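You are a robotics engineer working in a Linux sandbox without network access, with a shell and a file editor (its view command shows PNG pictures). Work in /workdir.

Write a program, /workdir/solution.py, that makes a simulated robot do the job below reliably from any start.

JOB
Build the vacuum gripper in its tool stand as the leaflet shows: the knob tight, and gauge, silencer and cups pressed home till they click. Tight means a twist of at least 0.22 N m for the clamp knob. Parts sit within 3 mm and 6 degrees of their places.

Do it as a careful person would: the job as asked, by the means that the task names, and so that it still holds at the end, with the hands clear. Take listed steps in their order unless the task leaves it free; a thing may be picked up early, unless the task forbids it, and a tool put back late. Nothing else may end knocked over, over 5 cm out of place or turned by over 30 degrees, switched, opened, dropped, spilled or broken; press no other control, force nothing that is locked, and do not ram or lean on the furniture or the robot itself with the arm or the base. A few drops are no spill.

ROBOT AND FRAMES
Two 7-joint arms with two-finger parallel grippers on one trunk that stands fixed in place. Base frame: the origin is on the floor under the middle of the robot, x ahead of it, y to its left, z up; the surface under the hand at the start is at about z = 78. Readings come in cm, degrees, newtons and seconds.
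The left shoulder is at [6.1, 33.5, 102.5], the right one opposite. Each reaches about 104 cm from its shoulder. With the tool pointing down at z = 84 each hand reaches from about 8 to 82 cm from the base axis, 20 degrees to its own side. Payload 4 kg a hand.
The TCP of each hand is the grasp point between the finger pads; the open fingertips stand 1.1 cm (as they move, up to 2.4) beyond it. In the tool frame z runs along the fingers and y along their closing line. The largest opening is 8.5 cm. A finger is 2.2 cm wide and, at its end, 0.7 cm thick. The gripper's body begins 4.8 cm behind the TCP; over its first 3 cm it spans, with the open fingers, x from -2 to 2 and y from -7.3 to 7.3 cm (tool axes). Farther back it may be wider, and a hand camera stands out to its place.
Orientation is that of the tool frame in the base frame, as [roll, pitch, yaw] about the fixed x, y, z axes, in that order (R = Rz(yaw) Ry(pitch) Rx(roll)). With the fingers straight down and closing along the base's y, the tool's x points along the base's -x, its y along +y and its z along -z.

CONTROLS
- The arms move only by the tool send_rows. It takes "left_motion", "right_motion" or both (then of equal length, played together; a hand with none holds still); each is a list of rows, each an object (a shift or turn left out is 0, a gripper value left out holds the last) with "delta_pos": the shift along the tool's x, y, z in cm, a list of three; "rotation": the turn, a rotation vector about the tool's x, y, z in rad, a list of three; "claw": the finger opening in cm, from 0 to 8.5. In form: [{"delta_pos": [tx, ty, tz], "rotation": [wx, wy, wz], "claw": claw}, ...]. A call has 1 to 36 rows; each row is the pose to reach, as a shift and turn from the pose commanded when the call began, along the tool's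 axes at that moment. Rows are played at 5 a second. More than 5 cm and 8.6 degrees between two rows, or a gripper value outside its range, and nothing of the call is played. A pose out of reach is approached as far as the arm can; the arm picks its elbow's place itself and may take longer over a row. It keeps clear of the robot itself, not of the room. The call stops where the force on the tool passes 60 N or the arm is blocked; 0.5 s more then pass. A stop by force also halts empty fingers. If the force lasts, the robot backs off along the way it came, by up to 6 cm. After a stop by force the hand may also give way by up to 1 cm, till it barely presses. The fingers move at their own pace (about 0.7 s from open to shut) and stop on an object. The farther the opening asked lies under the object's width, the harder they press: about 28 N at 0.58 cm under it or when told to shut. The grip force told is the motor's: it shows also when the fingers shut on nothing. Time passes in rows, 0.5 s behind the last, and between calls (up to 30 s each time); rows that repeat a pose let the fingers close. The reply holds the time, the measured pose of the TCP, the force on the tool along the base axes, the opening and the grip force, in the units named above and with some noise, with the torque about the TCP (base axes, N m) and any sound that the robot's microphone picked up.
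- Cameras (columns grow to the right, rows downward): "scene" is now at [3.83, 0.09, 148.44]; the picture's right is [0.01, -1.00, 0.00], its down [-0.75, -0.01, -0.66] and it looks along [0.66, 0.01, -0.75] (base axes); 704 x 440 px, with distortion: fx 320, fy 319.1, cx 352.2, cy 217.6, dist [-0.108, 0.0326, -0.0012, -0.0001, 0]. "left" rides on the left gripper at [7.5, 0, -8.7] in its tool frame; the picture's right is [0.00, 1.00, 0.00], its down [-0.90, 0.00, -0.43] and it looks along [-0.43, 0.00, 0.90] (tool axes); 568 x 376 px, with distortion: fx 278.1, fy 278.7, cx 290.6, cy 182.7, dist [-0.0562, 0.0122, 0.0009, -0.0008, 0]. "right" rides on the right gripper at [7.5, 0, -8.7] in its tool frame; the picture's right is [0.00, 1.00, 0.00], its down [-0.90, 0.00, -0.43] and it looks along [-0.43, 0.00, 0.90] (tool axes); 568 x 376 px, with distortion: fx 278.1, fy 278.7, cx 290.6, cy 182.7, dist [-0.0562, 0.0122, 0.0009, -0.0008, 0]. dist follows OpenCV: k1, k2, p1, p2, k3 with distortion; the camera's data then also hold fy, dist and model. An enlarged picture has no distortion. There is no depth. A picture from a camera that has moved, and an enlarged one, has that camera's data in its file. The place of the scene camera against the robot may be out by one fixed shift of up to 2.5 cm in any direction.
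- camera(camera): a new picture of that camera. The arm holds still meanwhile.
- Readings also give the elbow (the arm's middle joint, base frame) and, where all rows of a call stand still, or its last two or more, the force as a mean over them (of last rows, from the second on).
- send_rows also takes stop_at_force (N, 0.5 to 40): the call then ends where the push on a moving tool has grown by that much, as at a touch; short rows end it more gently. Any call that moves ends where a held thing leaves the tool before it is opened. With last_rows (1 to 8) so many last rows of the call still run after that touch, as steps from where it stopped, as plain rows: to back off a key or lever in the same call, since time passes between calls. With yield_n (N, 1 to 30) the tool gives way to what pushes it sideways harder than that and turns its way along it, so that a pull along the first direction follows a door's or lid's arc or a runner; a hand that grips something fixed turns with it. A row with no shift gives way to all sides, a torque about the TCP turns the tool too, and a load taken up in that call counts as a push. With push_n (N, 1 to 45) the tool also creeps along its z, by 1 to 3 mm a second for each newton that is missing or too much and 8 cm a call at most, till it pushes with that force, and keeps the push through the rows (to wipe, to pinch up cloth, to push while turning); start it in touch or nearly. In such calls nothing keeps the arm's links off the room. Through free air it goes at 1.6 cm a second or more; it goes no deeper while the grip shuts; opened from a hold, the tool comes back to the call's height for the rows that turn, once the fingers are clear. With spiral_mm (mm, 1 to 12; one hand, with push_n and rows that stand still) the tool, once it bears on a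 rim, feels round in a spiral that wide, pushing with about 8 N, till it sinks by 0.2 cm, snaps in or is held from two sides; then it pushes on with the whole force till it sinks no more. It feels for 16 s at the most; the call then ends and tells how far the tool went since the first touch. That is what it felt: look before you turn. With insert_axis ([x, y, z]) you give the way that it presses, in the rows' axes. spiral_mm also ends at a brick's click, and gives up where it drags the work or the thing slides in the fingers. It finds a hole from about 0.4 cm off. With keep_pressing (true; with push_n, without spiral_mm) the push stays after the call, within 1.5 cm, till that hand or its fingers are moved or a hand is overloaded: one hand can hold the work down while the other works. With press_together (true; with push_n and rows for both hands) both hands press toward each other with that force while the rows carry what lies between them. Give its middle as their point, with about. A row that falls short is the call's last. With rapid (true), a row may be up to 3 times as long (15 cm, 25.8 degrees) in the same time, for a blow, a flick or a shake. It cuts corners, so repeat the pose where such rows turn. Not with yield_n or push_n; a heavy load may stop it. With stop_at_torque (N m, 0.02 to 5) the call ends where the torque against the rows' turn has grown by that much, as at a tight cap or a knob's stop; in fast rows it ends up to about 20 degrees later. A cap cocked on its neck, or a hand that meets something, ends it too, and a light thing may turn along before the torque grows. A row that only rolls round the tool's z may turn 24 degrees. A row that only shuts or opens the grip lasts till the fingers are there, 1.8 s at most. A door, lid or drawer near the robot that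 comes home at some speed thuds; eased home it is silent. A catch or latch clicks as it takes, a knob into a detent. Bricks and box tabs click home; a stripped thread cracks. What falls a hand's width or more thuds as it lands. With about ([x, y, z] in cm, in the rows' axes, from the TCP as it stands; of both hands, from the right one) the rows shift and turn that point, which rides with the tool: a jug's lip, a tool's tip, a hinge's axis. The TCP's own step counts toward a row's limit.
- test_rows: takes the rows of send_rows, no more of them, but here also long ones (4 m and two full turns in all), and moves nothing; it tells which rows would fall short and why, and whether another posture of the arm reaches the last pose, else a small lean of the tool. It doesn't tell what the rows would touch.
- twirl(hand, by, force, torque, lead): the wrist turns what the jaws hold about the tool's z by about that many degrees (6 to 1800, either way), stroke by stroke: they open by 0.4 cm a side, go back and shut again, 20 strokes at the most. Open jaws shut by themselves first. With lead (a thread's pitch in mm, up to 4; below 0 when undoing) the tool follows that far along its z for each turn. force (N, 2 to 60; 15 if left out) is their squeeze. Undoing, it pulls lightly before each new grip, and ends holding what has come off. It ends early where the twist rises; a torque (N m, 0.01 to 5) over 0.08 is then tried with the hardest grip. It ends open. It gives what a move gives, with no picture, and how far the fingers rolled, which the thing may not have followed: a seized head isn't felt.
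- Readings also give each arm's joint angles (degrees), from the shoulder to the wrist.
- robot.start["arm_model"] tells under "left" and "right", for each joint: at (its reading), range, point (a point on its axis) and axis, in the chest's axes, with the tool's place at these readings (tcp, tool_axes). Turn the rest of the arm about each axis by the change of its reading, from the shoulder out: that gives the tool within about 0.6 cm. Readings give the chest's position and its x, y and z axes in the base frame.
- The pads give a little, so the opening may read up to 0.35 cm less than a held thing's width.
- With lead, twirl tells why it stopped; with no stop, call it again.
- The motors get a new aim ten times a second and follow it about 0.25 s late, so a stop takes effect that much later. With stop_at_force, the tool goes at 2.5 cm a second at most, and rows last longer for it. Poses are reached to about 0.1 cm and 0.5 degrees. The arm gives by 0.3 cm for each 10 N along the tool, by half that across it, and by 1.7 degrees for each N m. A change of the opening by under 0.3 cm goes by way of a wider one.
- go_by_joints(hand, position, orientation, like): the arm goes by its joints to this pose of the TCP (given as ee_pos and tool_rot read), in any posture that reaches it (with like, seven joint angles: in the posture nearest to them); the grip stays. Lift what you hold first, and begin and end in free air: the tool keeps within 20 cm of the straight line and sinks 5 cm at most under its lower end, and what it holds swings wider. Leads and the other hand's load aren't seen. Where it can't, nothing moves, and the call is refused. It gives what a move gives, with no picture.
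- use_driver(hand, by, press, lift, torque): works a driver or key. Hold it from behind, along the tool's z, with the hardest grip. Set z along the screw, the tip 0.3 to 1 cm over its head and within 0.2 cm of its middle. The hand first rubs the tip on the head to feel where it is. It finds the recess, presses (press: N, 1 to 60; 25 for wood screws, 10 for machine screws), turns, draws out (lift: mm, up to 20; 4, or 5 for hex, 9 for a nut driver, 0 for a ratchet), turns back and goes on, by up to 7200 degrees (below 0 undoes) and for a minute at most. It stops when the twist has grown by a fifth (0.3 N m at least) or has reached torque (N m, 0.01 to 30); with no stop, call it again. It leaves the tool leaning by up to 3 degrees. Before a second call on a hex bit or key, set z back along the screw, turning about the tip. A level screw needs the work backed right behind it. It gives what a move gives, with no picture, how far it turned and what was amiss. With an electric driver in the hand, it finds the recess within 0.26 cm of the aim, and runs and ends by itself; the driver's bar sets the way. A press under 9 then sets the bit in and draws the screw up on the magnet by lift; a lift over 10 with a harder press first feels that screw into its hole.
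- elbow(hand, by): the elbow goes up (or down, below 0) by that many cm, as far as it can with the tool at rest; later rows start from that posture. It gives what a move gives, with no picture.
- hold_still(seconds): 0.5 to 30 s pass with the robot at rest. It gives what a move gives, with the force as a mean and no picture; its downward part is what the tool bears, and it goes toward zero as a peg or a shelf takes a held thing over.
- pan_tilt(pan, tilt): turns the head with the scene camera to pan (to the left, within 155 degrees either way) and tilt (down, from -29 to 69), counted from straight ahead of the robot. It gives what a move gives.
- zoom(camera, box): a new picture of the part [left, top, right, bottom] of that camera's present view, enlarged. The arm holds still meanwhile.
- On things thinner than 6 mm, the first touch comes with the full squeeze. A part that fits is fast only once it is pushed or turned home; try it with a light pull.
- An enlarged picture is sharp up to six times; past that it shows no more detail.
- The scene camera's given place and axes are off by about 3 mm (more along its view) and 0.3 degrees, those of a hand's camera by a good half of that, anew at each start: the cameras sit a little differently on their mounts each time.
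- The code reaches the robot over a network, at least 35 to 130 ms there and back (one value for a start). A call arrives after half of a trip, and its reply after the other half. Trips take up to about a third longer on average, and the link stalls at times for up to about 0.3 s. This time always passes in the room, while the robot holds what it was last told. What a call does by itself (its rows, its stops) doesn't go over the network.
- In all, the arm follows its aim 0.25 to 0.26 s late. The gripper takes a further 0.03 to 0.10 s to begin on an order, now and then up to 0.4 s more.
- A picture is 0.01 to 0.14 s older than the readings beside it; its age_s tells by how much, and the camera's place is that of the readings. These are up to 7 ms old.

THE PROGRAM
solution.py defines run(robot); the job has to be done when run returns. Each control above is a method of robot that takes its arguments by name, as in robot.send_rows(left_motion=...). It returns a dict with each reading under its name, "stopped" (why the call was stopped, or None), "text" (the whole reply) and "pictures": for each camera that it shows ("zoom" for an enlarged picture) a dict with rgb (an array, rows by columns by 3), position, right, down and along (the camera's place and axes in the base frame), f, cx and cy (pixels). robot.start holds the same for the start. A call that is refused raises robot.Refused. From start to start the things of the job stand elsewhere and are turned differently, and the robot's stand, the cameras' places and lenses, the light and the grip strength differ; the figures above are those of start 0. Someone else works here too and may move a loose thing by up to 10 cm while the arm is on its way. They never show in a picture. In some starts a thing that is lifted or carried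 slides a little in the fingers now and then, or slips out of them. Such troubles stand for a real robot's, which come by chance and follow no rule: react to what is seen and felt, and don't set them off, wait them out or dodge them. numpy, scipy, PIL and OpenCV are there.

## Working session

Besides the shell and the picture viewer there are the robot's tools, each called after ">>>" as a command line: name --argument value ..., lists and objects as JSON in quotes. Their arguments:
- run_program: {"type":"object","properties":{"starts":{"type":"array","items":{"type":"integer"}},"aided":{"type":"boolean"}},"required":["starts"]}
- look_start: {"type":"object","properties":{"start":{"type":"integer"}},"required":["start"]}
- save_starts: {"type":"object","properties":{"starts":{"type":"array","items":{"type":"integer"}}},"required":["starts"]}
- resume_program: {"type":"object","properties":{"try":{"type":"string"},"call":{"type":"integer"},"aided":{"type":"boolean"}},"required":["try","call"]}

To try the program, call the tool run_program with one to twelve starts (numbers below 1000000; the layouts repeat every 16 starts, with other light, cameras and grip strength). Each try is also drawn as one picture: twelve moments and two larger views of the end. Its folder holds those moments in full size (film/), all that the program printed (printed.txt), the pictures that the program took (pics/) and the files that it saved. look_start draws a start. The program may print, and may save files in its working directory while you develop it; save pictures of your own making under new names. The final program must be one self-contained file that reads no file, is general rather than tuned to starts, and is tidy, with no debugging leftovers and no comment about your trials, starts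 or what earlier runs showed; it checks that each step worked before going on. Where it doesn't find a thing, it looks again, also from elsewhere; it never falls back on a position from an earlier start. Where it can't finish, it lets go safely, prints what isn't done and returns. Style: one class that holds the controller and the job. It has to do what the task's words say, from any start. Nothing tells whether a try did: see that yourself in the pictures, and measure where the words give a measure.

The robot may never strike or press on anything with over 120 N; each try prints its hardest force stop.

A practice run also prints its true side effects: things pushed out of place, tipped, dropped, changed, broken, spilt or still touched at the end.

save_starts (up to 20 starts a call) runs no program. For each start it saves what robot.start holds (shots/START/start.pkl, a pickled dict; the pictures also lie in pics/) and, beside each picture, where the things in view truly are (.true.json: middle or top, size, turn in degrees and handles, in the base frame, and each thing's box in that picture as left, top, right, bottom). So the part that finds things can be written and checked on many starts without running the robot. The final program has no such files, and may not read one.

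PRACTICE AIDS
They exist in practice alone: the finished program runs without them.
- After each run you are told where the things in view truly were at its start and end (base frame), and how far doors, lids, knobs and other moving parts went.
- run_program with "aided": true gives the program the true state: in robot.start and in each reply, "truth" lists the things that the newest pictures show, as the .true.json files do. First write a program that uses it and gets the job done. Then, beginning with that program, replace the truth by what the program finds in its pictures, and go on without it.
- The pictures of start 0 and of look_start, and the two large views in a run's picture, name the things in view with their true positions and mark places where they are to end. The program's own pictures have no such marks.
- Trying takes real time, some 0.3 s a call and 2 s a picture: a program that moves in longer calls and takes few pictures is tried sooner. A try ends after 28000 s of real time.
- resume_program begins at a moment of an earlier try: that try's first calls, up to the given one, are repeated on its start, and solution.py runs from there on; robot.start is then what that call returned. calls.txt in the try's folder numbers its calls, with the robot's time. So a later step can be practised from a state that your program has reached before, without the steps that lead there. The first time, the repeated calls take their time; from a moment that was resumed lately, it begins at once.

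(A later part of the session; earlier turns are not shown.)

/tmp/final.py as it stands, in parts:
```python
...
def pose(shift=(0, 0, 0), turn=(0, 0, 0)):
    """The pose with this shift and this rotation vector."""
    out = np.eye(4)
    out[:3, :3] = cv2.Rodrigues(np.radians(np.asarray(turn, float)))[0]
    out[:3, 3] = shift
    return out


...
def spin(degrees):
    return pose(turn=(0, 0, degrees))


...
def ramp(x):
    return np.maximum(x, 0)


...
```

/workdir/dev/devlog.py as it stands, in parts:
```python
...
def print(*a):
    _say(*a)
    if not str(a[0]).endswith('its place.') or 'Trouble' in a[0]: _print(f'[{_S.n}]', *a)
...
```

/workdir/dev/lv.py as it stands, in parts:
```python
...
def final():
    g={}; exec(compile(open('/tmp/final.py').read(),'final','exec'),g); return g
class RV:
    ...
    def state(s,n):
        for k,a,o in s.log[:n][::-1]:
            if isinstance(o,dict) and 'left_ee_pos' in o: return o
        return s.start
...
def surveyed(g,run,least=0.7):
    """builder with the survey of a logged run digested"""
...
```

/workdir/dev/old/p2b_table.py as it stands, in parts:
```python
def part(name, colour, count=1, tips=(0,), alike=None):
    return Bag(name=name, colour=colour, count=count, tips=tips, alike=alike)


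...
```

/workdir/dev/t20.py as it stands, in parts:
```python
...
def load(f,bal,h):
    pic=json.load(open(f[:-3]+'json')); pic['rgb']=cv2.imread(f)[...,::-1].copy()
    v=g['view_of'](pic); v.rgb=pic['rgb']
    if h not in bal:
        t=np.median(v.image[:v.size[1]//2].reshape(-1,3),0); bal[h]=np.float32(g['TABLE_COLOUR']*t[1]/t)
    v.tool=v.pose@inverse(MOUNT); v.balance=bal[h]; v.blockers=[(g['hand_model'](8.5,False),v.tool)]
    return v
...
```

View /tmp/a.png

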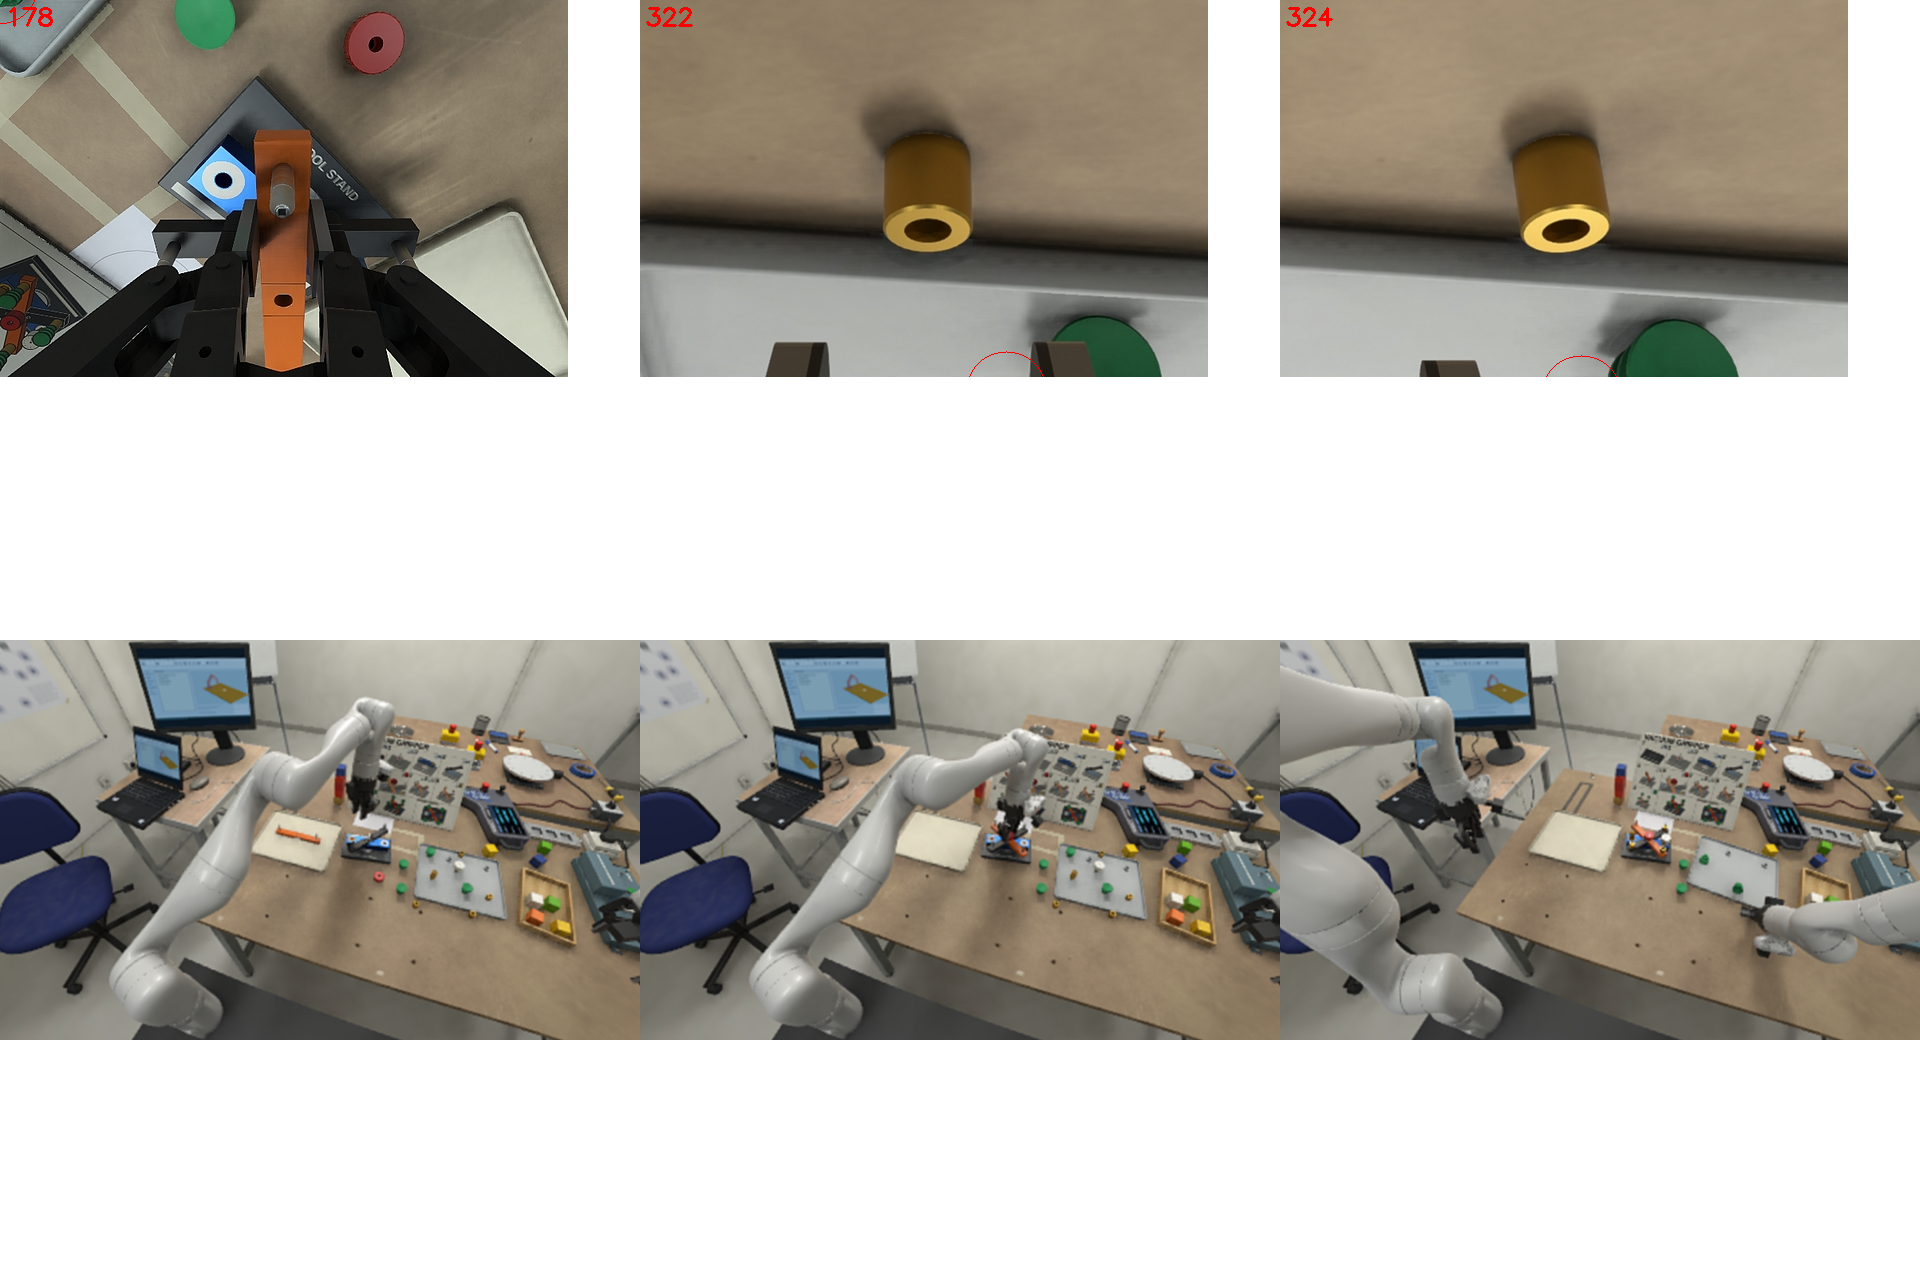

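```bash
cd /workdir/dev; cat > t23.py <<'E'
"""t23.py run lo hi x,y,z,kind ... : least gap between hand and given things per call"""
from lv import *
np.set_printoptions(suppress=True,precision=1,linewidth=200)
g=final(); r=RV(g,sys.argv[1]); lo,hi=int(sys.argv[2]),int(sys.argv[3]); pose=g['pose']
T=[g['carry'](pose([float(x) for x in a.split(',')[:3]]),g['MODELS'][a.split(',')[3]].skin) for a in sys.argv[4:]]
for n in range(lo,hi+1):
    k,a,o=r.log[n-1]
    if k!='send_rows': continue
    h='right' if 'right_motion' in a else 'left'; st=r.state(n-1)
    t0=pose(st[h+'_ee_pos'],Rotation.from_euler('xyz',st[h+'_tool_rot'],degrees=True).as_rotvec(degrees=True))
    P=[t0@pose(w['delta_pos'],np.degrees(w['rotation'])) for w in a[h+'_motion']]
    wd=max(st[h+'_width'],o[h+'_width']); m=g['hand_model'](round(wd,1))
    gaps=[min(g['gap'](m,p,t,9) for p in P) for t in T]
    print(n,f"{o['clock']:.0f}s",h[0],len(P),g['hand_terms'](P[-1])[:6],'zmin',round(min(p[2,3] for p in P),1),'w',o[h+'_width'],np.array(gaps),np.array(o[h+'_contact_force']),(o['stopped'] or '')[:30],o.get('heard',''))
E
python3 t23.py 021_start138 210 321 61.1,-27.4,78.4,cup 73,-15.4,78.4,cup | awk '{print}' | cut -c1-170 | grep -v '\[9\. 9\.\]'; grep -e 'locate' -e heard ../runs/021_start138/dev.txt | sed -n '10,24p' | cut -c1-140
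```

```text
217 606s r 23 [  66.2  -24.6   89.8 -179.9   -0.4  -15. ] zmin 89.8 w 4.16 [6.  8.6] [-0.5 -0.7 -0.7]  
219 607s r 3 [  66.   -19.5   90.7 -179.8   -0.3  -15. ] zmin 90.2 w 4.16 [5.5 7.9] [-0.2 -0.5 -0.2]  
223 614s r 10 [  67.7  -24.8   90.2 -149.9    2.5   -4.2] zmin 90.2 w 4.16 [5.9 7.5] [-0.2 -0.8  0.9]  
224 618s r 13 [  68.2  -24.5   83.2 -150.     2.4   -4.3] zmin 83.2 w 4.16 [5.  5.7] [ 0.6  0.  -0.2]  
225 619s r 1 [  68.3  -24.6   83.3 -150.     2.4   -4.3] zmin 83.3 w 3.2 [5.1 5.7] [ 0.3 -0.3  0.8]  
226 620s r 5 [  68.3  -24.6   84.8 -150.     2.4   -4.3] zmin 83.7 w 3.2 [5.1 5.6] [ 0.7  0.4 -0.8]  
228 625s r 14 [  69.7    0.7   89.  -171.4    0.7   -4.8] zmin 86.8 w 3.2 [5.4 5.4] [ 0.5  0.2 -0.4]  
238 641s r 12 [  60.9  -17.7   89.2 -150.     7.4  -12.7] zmin 89.2 w 2.63 [4.7 8.2] [-0.2 -0.2 -0.9]  
240 643s r 3 [  58.4  -13.4   90.2 -149.8    7.4  -12.8] zmin 89.7 w 2.63 [7.1 8.5] [ 0.2 -0.6  0.4]  
243 647s r 7 [  60.8  -17.7   89.4 -155.3    7.8  -14. ] zmin 89.4 w 2.63 [5.3 8.4] [ 0.5  0.1 -0.3]  
244 651s r 13 [  62.5  -16.7   82.7 -155.4    8.1  -14.1] zmin 82.7 w 2.63 [4.1 6.4] [1.  0.6 1.4]  
245 652s r 1 [  62.4  -16.8   82.7 -155.5    8.1  -14.1] zmin 82.7 w 1.76 [4.1 6.5] [0.4 0.1 0.2]  
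246 654s r 5 [  62.4  -16.8   84.2 -155.5    8.1  -14.1] zmin 83.1 w 1.76 [4.4 6.1] [ 0.1 -0.3  0.2]  
248 659s r 15 [  67.8   11.8   88.5 -155.8    6.4  -14.1] zmin 86.9 w 1.76 [5.7 5.5] [-0.1 -0.8  0.5]  
258 676s r 18 [ 60.5 -34.7  88.1 165.   -0.    0.1] zmin 88.1 w 2.69 [4.6 9. ] [0.  0.7 0.2]  
260 677s r 3 [ 62.  -30.   89.1 165.    0.1   0.2] zmin 88.6 w 2.69 [5.1 9. ] [-0.9 -1.3 -0.5]  
263 680s r 7 [ 60.6 -34.6  88.3 165.    0.1  -0.2] zmin 88.3 w 2.69 [4.8 9. ] [-0.3  0.6  0.3]  
264 684s r 13 [ 60.6 -34.6  81.2 165.    0.1  -0.3] zmin 81.2 w 2.69 [2.5 9. ] [-0.3  0.2 -0.2]  
265 685s r 1 [ 60.6 -34.6  81.3 165.    0.1  -0.3] zmin 81.3 w 1.78 [2.6 9. ] [0.1 0.2 1. ]  
266 687s r 5 [ 60.6 -34.6  82.8 165.    0.1  -0.3] zmin 81.7 w 1.78 [3.1 9. ] [ 0.3 -0.9  0.3]  
268 691s r 16 [ 64.6   0.8  91.2 171.   -0.   -0.2] zmin 85.6 w 1.78 [3.5 7.7] [ 0.   0.2 -0.2]  
284 714s r 13 [ 51.  -12.3  80.8 165.   -2.6  -9.6] zmin 80.8 w 2.62 [8.1 9. ] [0.7 0.6 0.1]  
285 715s r 1 [ 51.  -12.3  80.8 165.   -2.6  -9.6] zmin 80.8 w 1.76 [8.1 9. ] [ 0.   0.1 -0.2]  
286 717s r 5 [ 51.  -12.4  82.3 165.   -2.6  -9.6] zmin 81.1 w 1.76 [8.1 9. ] [-0.4  0.1 -0.5]  
298 744s r 19 [ 76.3 -28.7  87.9 -90.   14.9  -0.2] zmin 87.9 w 2.76 [9.  8.4] [-0.6  0.2 -0.4]  
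300 745s r 3 [ 71.4 -29.   88.8 -89.8  14.8  -0.2] zmin 88.4 w 2.76 [6.5 8.5] [-0.3 -0.5 -0.1]  
303 750s r 7 [ 76.3 -28.7  88.  -90.   15.   -0.1] zmin 88.0 w 2.76 [6.5 8.1] [0.1 0.1 0. ]  
304 753s r 13 [ 76.4 -26.8  81.3 -89.9  14.9  -0.2] zmin 81.3 w 2.76 [9.  7.5] [-0.7 -0.6  0.3]  
305 759s r 1 [ 76.4 -26.8  81.2 -90.1  15.   -0. ] zmin 81.2 w 2.01 [9.  7.4] [-0.6 -1.  -0.3]  
306 760s r 5 [ 76.4 -26.8  82.8 -90.1  15.   -0. ] zmin 81.6 w 2.01 [9.  7.7] [ 0.2 -0.2 -1.9]  
308 765s r 17 [  74.1    1.7   91.  -159.5    5.3  -14.2] zmin 85.5 w 1.72 [9.  6.2] [-0.5  0.1 -0.2]  
[213 592s]   locate knob [68.98  6.39 84.12] y158.7 t0.0 moved [0.   0.04 0.15] m0.94 c0.89
[220 607s]   locate gauge [ 68.45 -24.52  78.32] y120.0 t0.0 moved [-0.15  0.17  0.15] m0.99 c0.97
[231 627s] heard snap
[236 634s]   locate gauge [69.94  0.9  81.71] y99.0 t0.0 moved [0.01 0.01 0.14] m0.96 c0.91
[241 643s]   locate silencer [ 62.79 -16.51  78.42] y39.8 t1.6 moved [0.03 0.16 0.25] m0.75 c0.82
[251 660s] heard snap
[256 667s]   locate silencer [68.16 11.95 81.64] y94.6 t0.0 moved [ 0.04 -0.    0.07] m0.78 c0.98
[261 677s]   locate sleeve [ 60.57 -34.61  78.41] y-0.0 t0.2 moved [0.04 0.14 0.17] m0.95 c0.68
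[276 700s]   locate sleeve [64.51  0.85 83.88] y6.8 t0.0 moved [-0.05  0.02 -0.08] m0.95 c0.30
[281 708s]   locate sleeve [ 51.3  -12.42  78.04] y-0.0 t0.0 moved [ 0.2   0.01 -0.1 ] m0.89 c0.86
[296 731s]   locate sleeve [63.45 10.96 83.92] y37.3 t0.0 moved [ 0.04  0.01 -0.05] m0.86 c0.76
[301 745s]   locate sleeve [ 76.32 -26.33  78.43] y0.0 t0.0 moved [0.   0.12 0.17] m0.89 c0.37
[319 780s]   locate sleeve [74.65  1.88 84.14] y-69.5 t0.0 moved [0.14 0.04 0.17] m0.85 c0.66
[324 795s]   locate sleeve [ 52.97 -29.13  77.95] y0.0 t0.1 moved [ 0.18  0.05 -0.03] m0.92 c0.95
[368 879s]   locate sleeve [41.82  0.11 78.08] y-60.3 t0.3 moved [-0.17  0.12  0.08] m1.00 c0.89
```

```bash
cd /workdir/dev; mkdir -p cache; cat > t24.py <<'E'
import os; os.environ['OMP_NUM_THREADS']='1'
from lv import *
g=final()
def job(run):
    try: b=surveyed(g,run)
    except Exception as e: print(run,e); return
    pickle.dump(dict(clutter=b.clutter,floor=b.floor,things=[(t.part.kind,t.pose,t.score) for t in b.things]),open(f'cache/{run}.pkl','wb'))
from multiprocessing import Pool
with Pool(2) as P: P.map(job,sys.argv[1:],1)
E
timeout 570 python3 t24.py 021_start134 021_start135 021_start138 020_start132 020_start128 020_start130 020_start131 018_start97 018_start105 018_start101 018_start110 019_start124; ls cache
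```

```text
018_start101.pkl
018_start105.pkl
018_start110.pkl
018_start97.pkl
019_start124.pkl
020_start128.pkl
020_start130.pkl
020_start131.pkl
020_start132.pkl
021_start134.pkl
021_start135.pkl
021_start138.pkl
```

```bash
cd /workdir/dev; cat > t25.py <<'E'
import os; os.environ['OMP_NUM_THREADS']='1'
from lv import *
import time
from scipy.optimize import least_squares
np.set_printoptions(suppress=True,precision=2,linewidth=200)
g=final(); globals().update({k:g[k] for k in 'pose carry inverse ramp spin circle'.split()})
def sd(p,a,b,r):
    q=np.abs(p)-[a-r,b-r]; return np.linalg.norm(ramp(q),axis=1)+np.minimum(q.max(1),0)-r
for f in sorted(glob.glob('cache/*.pkl')):
    d=pickle.load(open(f,'rb')); P=d['clutter']; floor=d['floor']; t0=time.time()
    low=P[np.abs(P[:,2]-floor-1.3)<0.5]
    origin=np.array([20,-70]); cells=np.rint((low[:,:2]-origin)*3).astype(int)
    m=np.ones((420,240),np.uint8); ok=((cells>=0)&(cells<[240,420])).all(1); m[cells[ok,1],cells[ok,0]]=0
    near=np.exp(-(cv2.distanceTransform(m,cv2.DIST_L2,3)/1.2)**2)
    grid=np.stack(np.meshgrid(*[np.arange(-56,57)/3]*2),-1).reshape(-1,2)
    S=[]
    for yaw in range(0,180,2):
        k=(np.abs(sd(grid@spin(yaw)[:2,:2],14,11.7,1))<0.17).reshape(113,113).astype(np.float32)
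        S.append(cv2.filter2D(near,-1,k/k.sum(),borderType=cv2.BORDER_CONSTANT))
    S=np.array(S); out=[]
    for _ in range(3):
        i,y,x=np.unravel_index(S.argmax(),S.shape); s=S[i,y,x]; S[:,max(y-60,0):y+60,max(x-60,0):x+60]=0
        v=np.r_[origin+np.array([x,y])/3,2*i,14,11.7,1]
        def res(v,pts): return sd((pts[:,:2]-v[:2])@spin(v[2])[:2,:2],*v[3:])
        pts=low[np.abs(res(v,low))<0.8]
        if s>0.5:
            v=least_squares(res,v,args=(pts,),loss='cauchy',f_scale=0.2,diff_step=1e-4).x; e=res(v,pts)
            out.append(f"{s:.2f} {v} z{np.percentile(pts[np.abs(e)<.3,2],[25,50,75])-floor} e{np.percentile(e,[10,90])}")
        else: out.append(f'{s:.2f}')
    print(f[6:-4],f'{time.time()-t0:.1f}s','\n   '.join(out[:2]),out[2])
E
python3 t25.py
```

```text
018_start101 1.8s 0.89 [ 60.75 -30.5   90.1   13.83  11.64   1.24] z[1.3  1.43 1.53] e[-0.35  0.23]
   0.86 [59.85 24.31 86.08 13.94 11.65  1.28] z[1.24 1.39 1.56] e[-0.28  0.25] 0.43
018_start105 1.8s 0.96 [65.47 40.3  87.91 13.93 11.59  1.43] z[1.17 1.28 1.41] e[-0.23  0.29]
   0.93 [ 65.49 -15.49  90.06  13.91  11.6    1.25] z[1.33 1.44 1.56] e[-0.42  0.29] 0.45
018_start110 1.8s 0.94 [ 55.61 -15.57  90.17  13.82  11.63   1.12] z[1.34 1.45 1.57] e[-0.32  0.23]
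   0.94 [54.22 41.11 97.38 13.95 11.74  1.19] z[1.22 1.37 1.49] e[-0.39  0.25] 0.40
018_start97 1.7s 0.97 [55.63 26.49 90.   13.88 11.67  1.08] z[1.22 1.3  1.4 ] e[-0.23  0.19]
   0.96 [ 55.62 -30.57  90.13  13.87  11.75   1.26] z[1.11 1.24 1.36] e[-0.38  0.22] 0.33
019_start124 1.5s 0.99 [65.78 36.47 89.71 13.81 11.61  0.92] z[1.29 1.48 1.58] e[-0.29  0.21]
   0.89 [ 65.63 -20.48  90.19  13.91  11.62   1.31] z[1.21 1.33 1.45] e[-0.35  0.2 ] 0.31
020_start128 1.6s 0.90 [65.76 26.43 89.96 13.86 11.56  0.92] z[1.14 1.26 1.44] e[-0.28  0.3 ]
   0.89 [ 65.82 -30.55  90.02  13.79  11.66   0.86] z[1.24 1.36 1.49] e[-0.42  0.24] 0.37
020_start130 1.8s 0.91 [ 65.7  -20.57  89.75  13.88  11.61   1.06] z[1.26 1.35 1.49] e[-0.45  0.32]
   0.90 [65.74 36.46 90.15 13.86 11.61  0.97] z[1.11 1.32 1.46] e[-0.31  0.22] 0.34
020_start131 1.7s 0.89 [60.68 26.53 89.67 13.9  11.53  0.98] z[1.24 1.39 1.51] e[-0.39  0.26]
   0.85 [ 60.61 -30.54  90.28  13.79  11.64   1.05] z[1.32 1.44 1.56] e[-0.36  0.25] 0.34
020_start132 1.9s 0.94 [ 65.76 -35.58  90.16  13.82  11.59   0.87] z[1.21 1.34 1.43] e[-0.37  0.26]
   0.89 [65.79 21.39 89.69 13.9  11.57  1.33] z[1.26 1.36 1.45] e[-0.31  0.25] 0.32
021_start134 1.6s 0.93 [ 60.67 -25.57  89.88  13.88  11.74   1.45] z[1.2  1.29 1.41] e[-0.44  0.2 ]
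   0.88 [60.65 31.46 89.82 13.87 11.56  1.06] z[1.17 1.27 1.41] e[-0.31  0.28] 0.45
021_start135 1.8s 0.87 [58.9  25.61 88.65 13.83 11.63  0.87] z[1.22 1.34 1.53] e[-0.3   0.33]
   0.86 [ 59.68 -29.69  88.06  13.87  11.51   1.22] z[1.27 1.41 1.54] e[-0.44  0.22] 0.46
021_start138 1.7s 0.96 [ 65.65 -25.56  90.04  13.93  11.6    1.14] z[1.1  1.22 1.32] e[-0.42  0.23]
   0.88 [65.75 31.53 89.71 13.91 11.66  1.  ] z[1.12 1.25 1.34] e[-0.29  0.29] 0.29
```

```bash
cd /workdir; grep -n -m1 'plan gauge' runs/021_start135/dev.txt | cut -d: -f1 | xargs -I{} tail -n +{} runs/021_start135/dev.txt | grep -v -e ' elbow ' -e '  host' | sed -e 's/sleeve[^;]*; //g' -e 's/cup[^;]*; //g' | cut -c1-200 | head -42
```

```text
[210 597s] plan gauge right c16.7 hold(0, 0, 3.3) take [ 68.7 -34.3  83.2] y180 lean[-0.  5.] -> seat [66.1  3.5 86.5] y76 lean[ 5. -1.] (1.3s)
[217 613s]   locate gauge [ 68.3  -34.36  78.31] y-10.1 t0.0 moved [-0.31 -0.05  0.07] m0.98 c0.96
[217 613s] plan gauge right c9.6 hold(0, 0, 3.3) take [ 68.3 -34.5  83.2] y-100 lean[ 5. -1.] -> seat [66.   3.7 86.5] y166 lean[-1. -5.] (0.9s)
[224 630s] Trouble: the vacuum gauge was not gripped.
[231 640s] recovered silencer [76. -2.] t0 1.43; gauge [88.  7.] t0 0.78; flange [50. 37.] t118 0.75
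[231 640s] plan gauge left c86.2 hold(0, 0, 3.3) take [87.3  7.2 82.9] y-0 lean[  0. -30.] -> seat [66.4  4.5 86.3] y-104 lean[-29.   7.] (4.3s)
[238 668s]   locate gauge [87.61  7.13 78.57] y20.0 t0.9 moved [-0.5  -0.07  0.43] m0.27 c0.43
[238 668s] Trouble: the vacuum gauge is not where it was seen.
[245 686s] recovered silencer [76. -2.] t0 1.48; gauge [ 58. -51.] t0 0.78; flange [50. 37.] t118 0.75
[245 686s] plan gauge right c51.2 hold(0, 0, 3.3) take [ 58.5 -51.2  83.2] y-90 lean[ 5. -0.] -> seat [66.   3.7 86.5] y166 lean[-1. -5.] (6.2s)
[252 718s]   locate gauge [ 58.44 -50.98  78.32] y-155.0 t0.0 moved [-0.04  0.07  0.09] m0.29 c0.97
[252 718s] Trouble: the vacuum gauge is not where it was seen.
[259 734s] recovered silencer [76. -2.] t0 1.48; flange [50. 37.] t118 0.75; gauge [ 62. -32.] t68 0.73
[259 734s] plan gauge right c52.2 hold(0, 0, 3.3) take [ 63.  -30.2  81.5] y-90 lean[-31.  14.] -> seat [65.   4.  86.3] y166 lean[ -9. -34.] (3.8s)
[264 756s]   locate gauge [ 61.65 -34.25  78.01] y-177.0 t62.4 moved [-0.5  -0.22 -0.58] m0.51 c0.87
[264 756s] Trouble: the vacuum gauge is not where it was seen.
[265 756s] SHORT right hand would fall short: row 8, 9 (row 8: joint 6 at its end (1 is at the shoulder); short by 1.4 cm and 0.0 degrees; another posture of the arm reaches the last pose)
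[265 756s] Trouble: the right arm cannot reach [ 45. -33. 111.].
[281 790s] Trouble: no way was found to move the vacuum gauge.
[288 802s] recovered silencer [76. -2.] t0 1.48; gauge [68. 13.] t66 0.74
[288 802s] plan gauge left c101.3 hold(0, 0, 3.3) take [69.8 13.7 81.5] y171 lean[-12.  12.] -> seat [66.5  5.  85.8] y76 lean[-53.  13.] (0.6s)
[294 825s]   locate gauge [66.41 13.37 78.77] y-96.1 t67.9 moved [-0.09 -0.07  0.23] m0.21 c0.89
[294 825s] Trouble: the vacuum gauge is not where it was seen.
[302 848s] recovered silencer [76. -2.] t0 1.48
[326 921s] plan gauge right c76.0 hold(0, 0, 3.3) take [ 59.1 -52.3  81.5] y-80 lean[-19. -17.] -> seat [65.1  3.9 86.2] y166 lean[-10. -39.] (8.3s)
[331 945s]   locate gauge [ 59.79 -51.88  78.65] y-83.7 t53.1 moved [-0.72  3.71  0.21] m0.51 c0.38
[331 945s] Trouble: the vacuum gauge is not where it was seen.
[338 965s] recovered silencer [76. -2.] t0 1.48
[345 980s] plan gauge right c32.6 hold(0, 0, 3.3) take [ 62.6 -30.6  82.9] y-90 lean[5. 0.] -> seat [66.   3.7 86.5] y166 lean[-1. -5.] (4.4s)
[350 1000s]   locate gauge [ 62.56 -30.99  76.95] y160.0 t0.0 moved [-0.02 -0.54 -1.  ] m0.35 c0.95
[350 1000s] Trouble: the vacuum gauge is not where it was seen.
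[357 1016s] recovered silencer [76. -2.] t0 1.48; gauge [ 83. -20.] t65 0.78
[357 1016s] Trouble: no way was found to move the vacuum gauge.
[364 1030s] recovered silencer [76. -2.] t0 1.50
[380 1067s] plan gauge left c47.3 hold(0, 0, 3.3) take [50.4 37.3 81.9] y162 lean[31.  7.] -> seat [66.   5.3 86.3] y106 lean[-43. -13.] (2.1s)
[385 1080s]   locate gauge [47.83 39.27 77.61] y72.0 t49.9 moved [ 0.02 -0.6  -0.92] m0.20 c0.68
[385 1080s] Trouble: the vacuum gauge is not where it was seen.
[393 1101s] recovered silencer [76. -2.] t0 1.50
[421 1151s] plan gauge right c57.4 hold(0, 0, 3.3) take [76.6 -5.6 81.5] y-75 lean[36. -5.] -> seat [65.1  4.  86.4] y-14 lean[ -7. -29.] (3.8s)
[428 1180s]   locate gauge [76.86 -5.67 77.51] y123.0 t66.4 moved [ 0.41 -4.02 -1.  ] m0.38 c0.72
[428 1180s] Trouble: the vacuum gauge is not where it was seen.
[435 1208s] recovered silencer [76. -2.] t0 1.50; gauge [ 71. -17.] t63 0.70
```

```bash
cd /workdir/dev; python3 t23.py 021_start135 211 226 68.3,-34.36,78.4,gauge | cut -c1-170; grep -h -B3 -A6 -e 'not gripped' -e 'not where it was seen' -e 'stopped above' ../runs/01[6-9]_*/dev.txt ../runs/020_*/dev.txt | grep -e Trouble -e locate | cut -c1-130 | head -40
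```

```text
212 605s l 20 [ 37.9  46.9 100.9 135.6  -0.1  -0. ] zmin 98.2 w 5.04 [9.] [ 0.3 -0.5  0.1]  
214 612s r 23 [  69.3  -34.1   90.1 -179.9    0.1    4.9] zmin 90.1 w 4.14 [6.6] [ 0.3  0.1 -0.8]  
216 613s r 3 [  69.5  -29.2   91.2 -179.9    0.1    4.8] zmin 90.7 w 4.14 [6.] [ 0.6 -0.3  0.2]  
220 622s r 16 [  68.1  -35.    90.3 -100.1    5.1   -0.9] zmin 90.3 w 4.14 [5.6] [0.3 0.1 0.2]  
221 626s r 13 [  68.3  -34.5   83.3 -100.1    4.9   -0.9] zmin 83.3 w 4.14 [0.4] [ 0.2 -0.2  0.3]  
222 627s r 1 [  68.3  -34.3   83.2 -100.1    4.9   -0.9] zmin 83.2 w 0.01 [0.4] [-0.1  0.8 -0.7]  
223 629s r 1 [  68.3  -34.4   83.2 -100.1    4.9   -0.9] zmin 83.2 w 4.11 [0.4] [ 0.3 -0.4  0.5]  
224 630s r 5 [  68.2  -35.    90.2 -100.1    4.9   -0.9] zmin 84.9 w 4.11 [0.4] [-0.8  0.1  0.9]  
226 636s r 22 [ 51.5 -33.4 111.1 -20.8  -4.3 -11.2] zmin 93.4 w 8.51 [9.] [ 0.  -0.2 -0.6]  
[243 646s]   locate silencer [68.83 -3.26 79.27] y71.9 t93.0 moved [0.17 0.04 0.41] m0.26 c0.51
[243 646s] Trouble: the silencer is not where it was seen.
[343 851s]   locate silencer [56.43 22.69 77.76] y0.0 t1.3 moved [-0.39 -0.18 -0.41] m0.24 c0.47
[343 851s] Trouble: the silencer is not where it was seen.
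[386 930s]   locate silencer [68.73 -3.35 79.21] y79.5 t91.7 moved [ 0.17 -0.08  0.27] m0.25 c0.55
[386 930s] Trouble: the silencer is not where it was seen.
[473 1074s]   locate silencer [60.23 -6.53 78.19] y-0.0 t0.0 moved [-0.12  0.05  0.02] m0.05 c0.08
[473 1074s] Trouble: the silencer is not where it was seen.
[508 1131s]   locate silencer [68.72 -3.36 79.64] y127.8 t92.3 moved [-0.11 -0.07  0.39] m0.78 c0.83
[577 1267s]   locate sleeve [64.58  4.69 84.04] y-0.5 t0.0 moved [ 0.03 -0.02  0.05] m0.92 c0.26
[577 1267s] Trouble: the spacer sleeve is not where it was seen.
[589 1290s]   locate sleeve [60.97 -7.56 78.4 ] y0.0 t0.0 moved [-0.08 -0.04  0.05] m0.98 c0.51
[651 1470s]   locate sleeve [ 58.96 -36.98  79.79] y-74.1 t88.0 moved [ 0.07 -0.41  0.34] m0.24 c0.00
[651 1470s] Trouble: the spacer sleeve is not where it was seen.
[660 1484s] Trouble: the right arm cannot reach [ 55. -40.  88.].
[673 1526s]   locate sleeve [ 53.86 -52.21  79.27] y-157.5 t83.4 moved [-0.5  -0.07  0.05] m0.19 c0.82
[673 1526s] Trouble: the spacer sleeve is not where it was seen.
[721 1605s] Trouble: the right arm cannot reach [ 57. -47.  87.].
[733 1642s]   locate sleeve [ 54.18 -52.14  80.39] y19.8 t109.0 moved [-0.14 -0.09  1.11] m0.55 c0.89
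[733 1642s] Trouble: the spacer sleeve is not where it was seen.
[784 1732s]   locate sleeve [ 54.11 -52.25  80.69] y19.5 t108.4 moved [-0.23 -0.17  1.41] m0.53 c0.85
[784 1732s] Trouble: the spacer sleeve is not where it was seen.
[797 1764s]   locate sleeve [ 54.49 -50.48  79.8 ] y13.6 t101.1 moved [-0.   -0.12  0.25] m0.06 c0.76
[797 1764s] Trouble: the spacer sleeve is not where it was seen.
[805 1780s] Trouble: the spacer sleeve could not be put in.
[312 806s]   locate silencer [41.35 -8.59 78.22] y-0.0 t0.0 moved [ 0.05 -0.05 -0.01] m0.01 c0.16
[312 806s] Trouble: the silencer is not where it was seen.
[422 1003s]   locate silencer [43.41 -8.22 77.86] y0.0 t0.0 moved [-0.25  0.5  -0.34] m0.14 c0.16
[422 1003s] Trouble: the silencer is not where it was seen.
[510 1156s]   locate silencer [43.08 -7.86 77.82] y0.0 t0.0 moved [ 0.23  0.21 -0.35] m0.16 c0.11
[510 1156s] Trouble: the silencer is not where it was seen.
[631 1399s]   locate silencer [44.48  1.56 78.13] y-0.0 t0.0 moved [ 0.23 -0.08  0.  ] m0.07 c0.15
[631 1399s] Trouble: the silencer is not where it was seen.
[644 1452s]   locate silencer [41.28 -8.19 78.15] y-0.0 t0.0 moved [ 0.02  0.24 -0.05] m0.07 c0.27
[644 1452s] Trouble: the silencer is not where it was seen.
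[659 1505s]   locate silencer [ 64.66 -23.13  78.04] y-0.2 t7.4 moved [-0.09 -0.59 -0.09] m0.33 c0.42
[659 1505s] Trouble: the silencer is not where it was seen.
[666 1514s] Trouble: the silencer could not be put in.
[172 298s]   locate knob [ 41.31 -12.94  78.1 ] y0.0 t0.0 moved [ 0.15 -0.    0.1 ] m0.94 c0.95
[178 309s] Trouble: the clamp knob was not gripped.
```

```bash
cd /workdir; for d in runs/01[3-9]_* runs/02*; do [ -f $d/dev.txt ] && echo "$d slips: $(grep -c 'slipped' $d/dev.txt) $(grep 'slipped' $d/dev.txt | cut -c1-60 | tr '\n' ' ') thud $(grep -c thud $d/dev.txt) built $(grep -c 'is in its' $d/dev.txt)"; done
```

```text
runs/017_start101 slips: 1 [97 194s] Trouble the tool flange slipped out of the fingers  thud 1 built 0
runs/017_start110 slips: 0  thud 0 built 2
runs/018_start101 slips: 0  thud 0 built 15
runs/018_start105 slips: 0  thud 0 built 10
runs/018_start110 slips: 0  thud 0 built 6
runs/018_start97 slips: 0  thud 0 built 15
runs/019_start124 slips: 0  thud 0 built 15
runs/020_start128 slips: 0  thud 0 built 15
runs/020_start130 slips: 0  thud 0 built 15
runs/020_start131 slips: 0  thud 0 built 15
runs/020_start132 slips: 0  thud 0 built 15
runs/021_start134 slips: 0  thud 0 built 1
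runs/021_start135 slips: 0  thud 0 built 5
runs/021_start136 slips: 0  thud 0 built 0
runs/021_start138 slips: 0  thud 0 built 14
```

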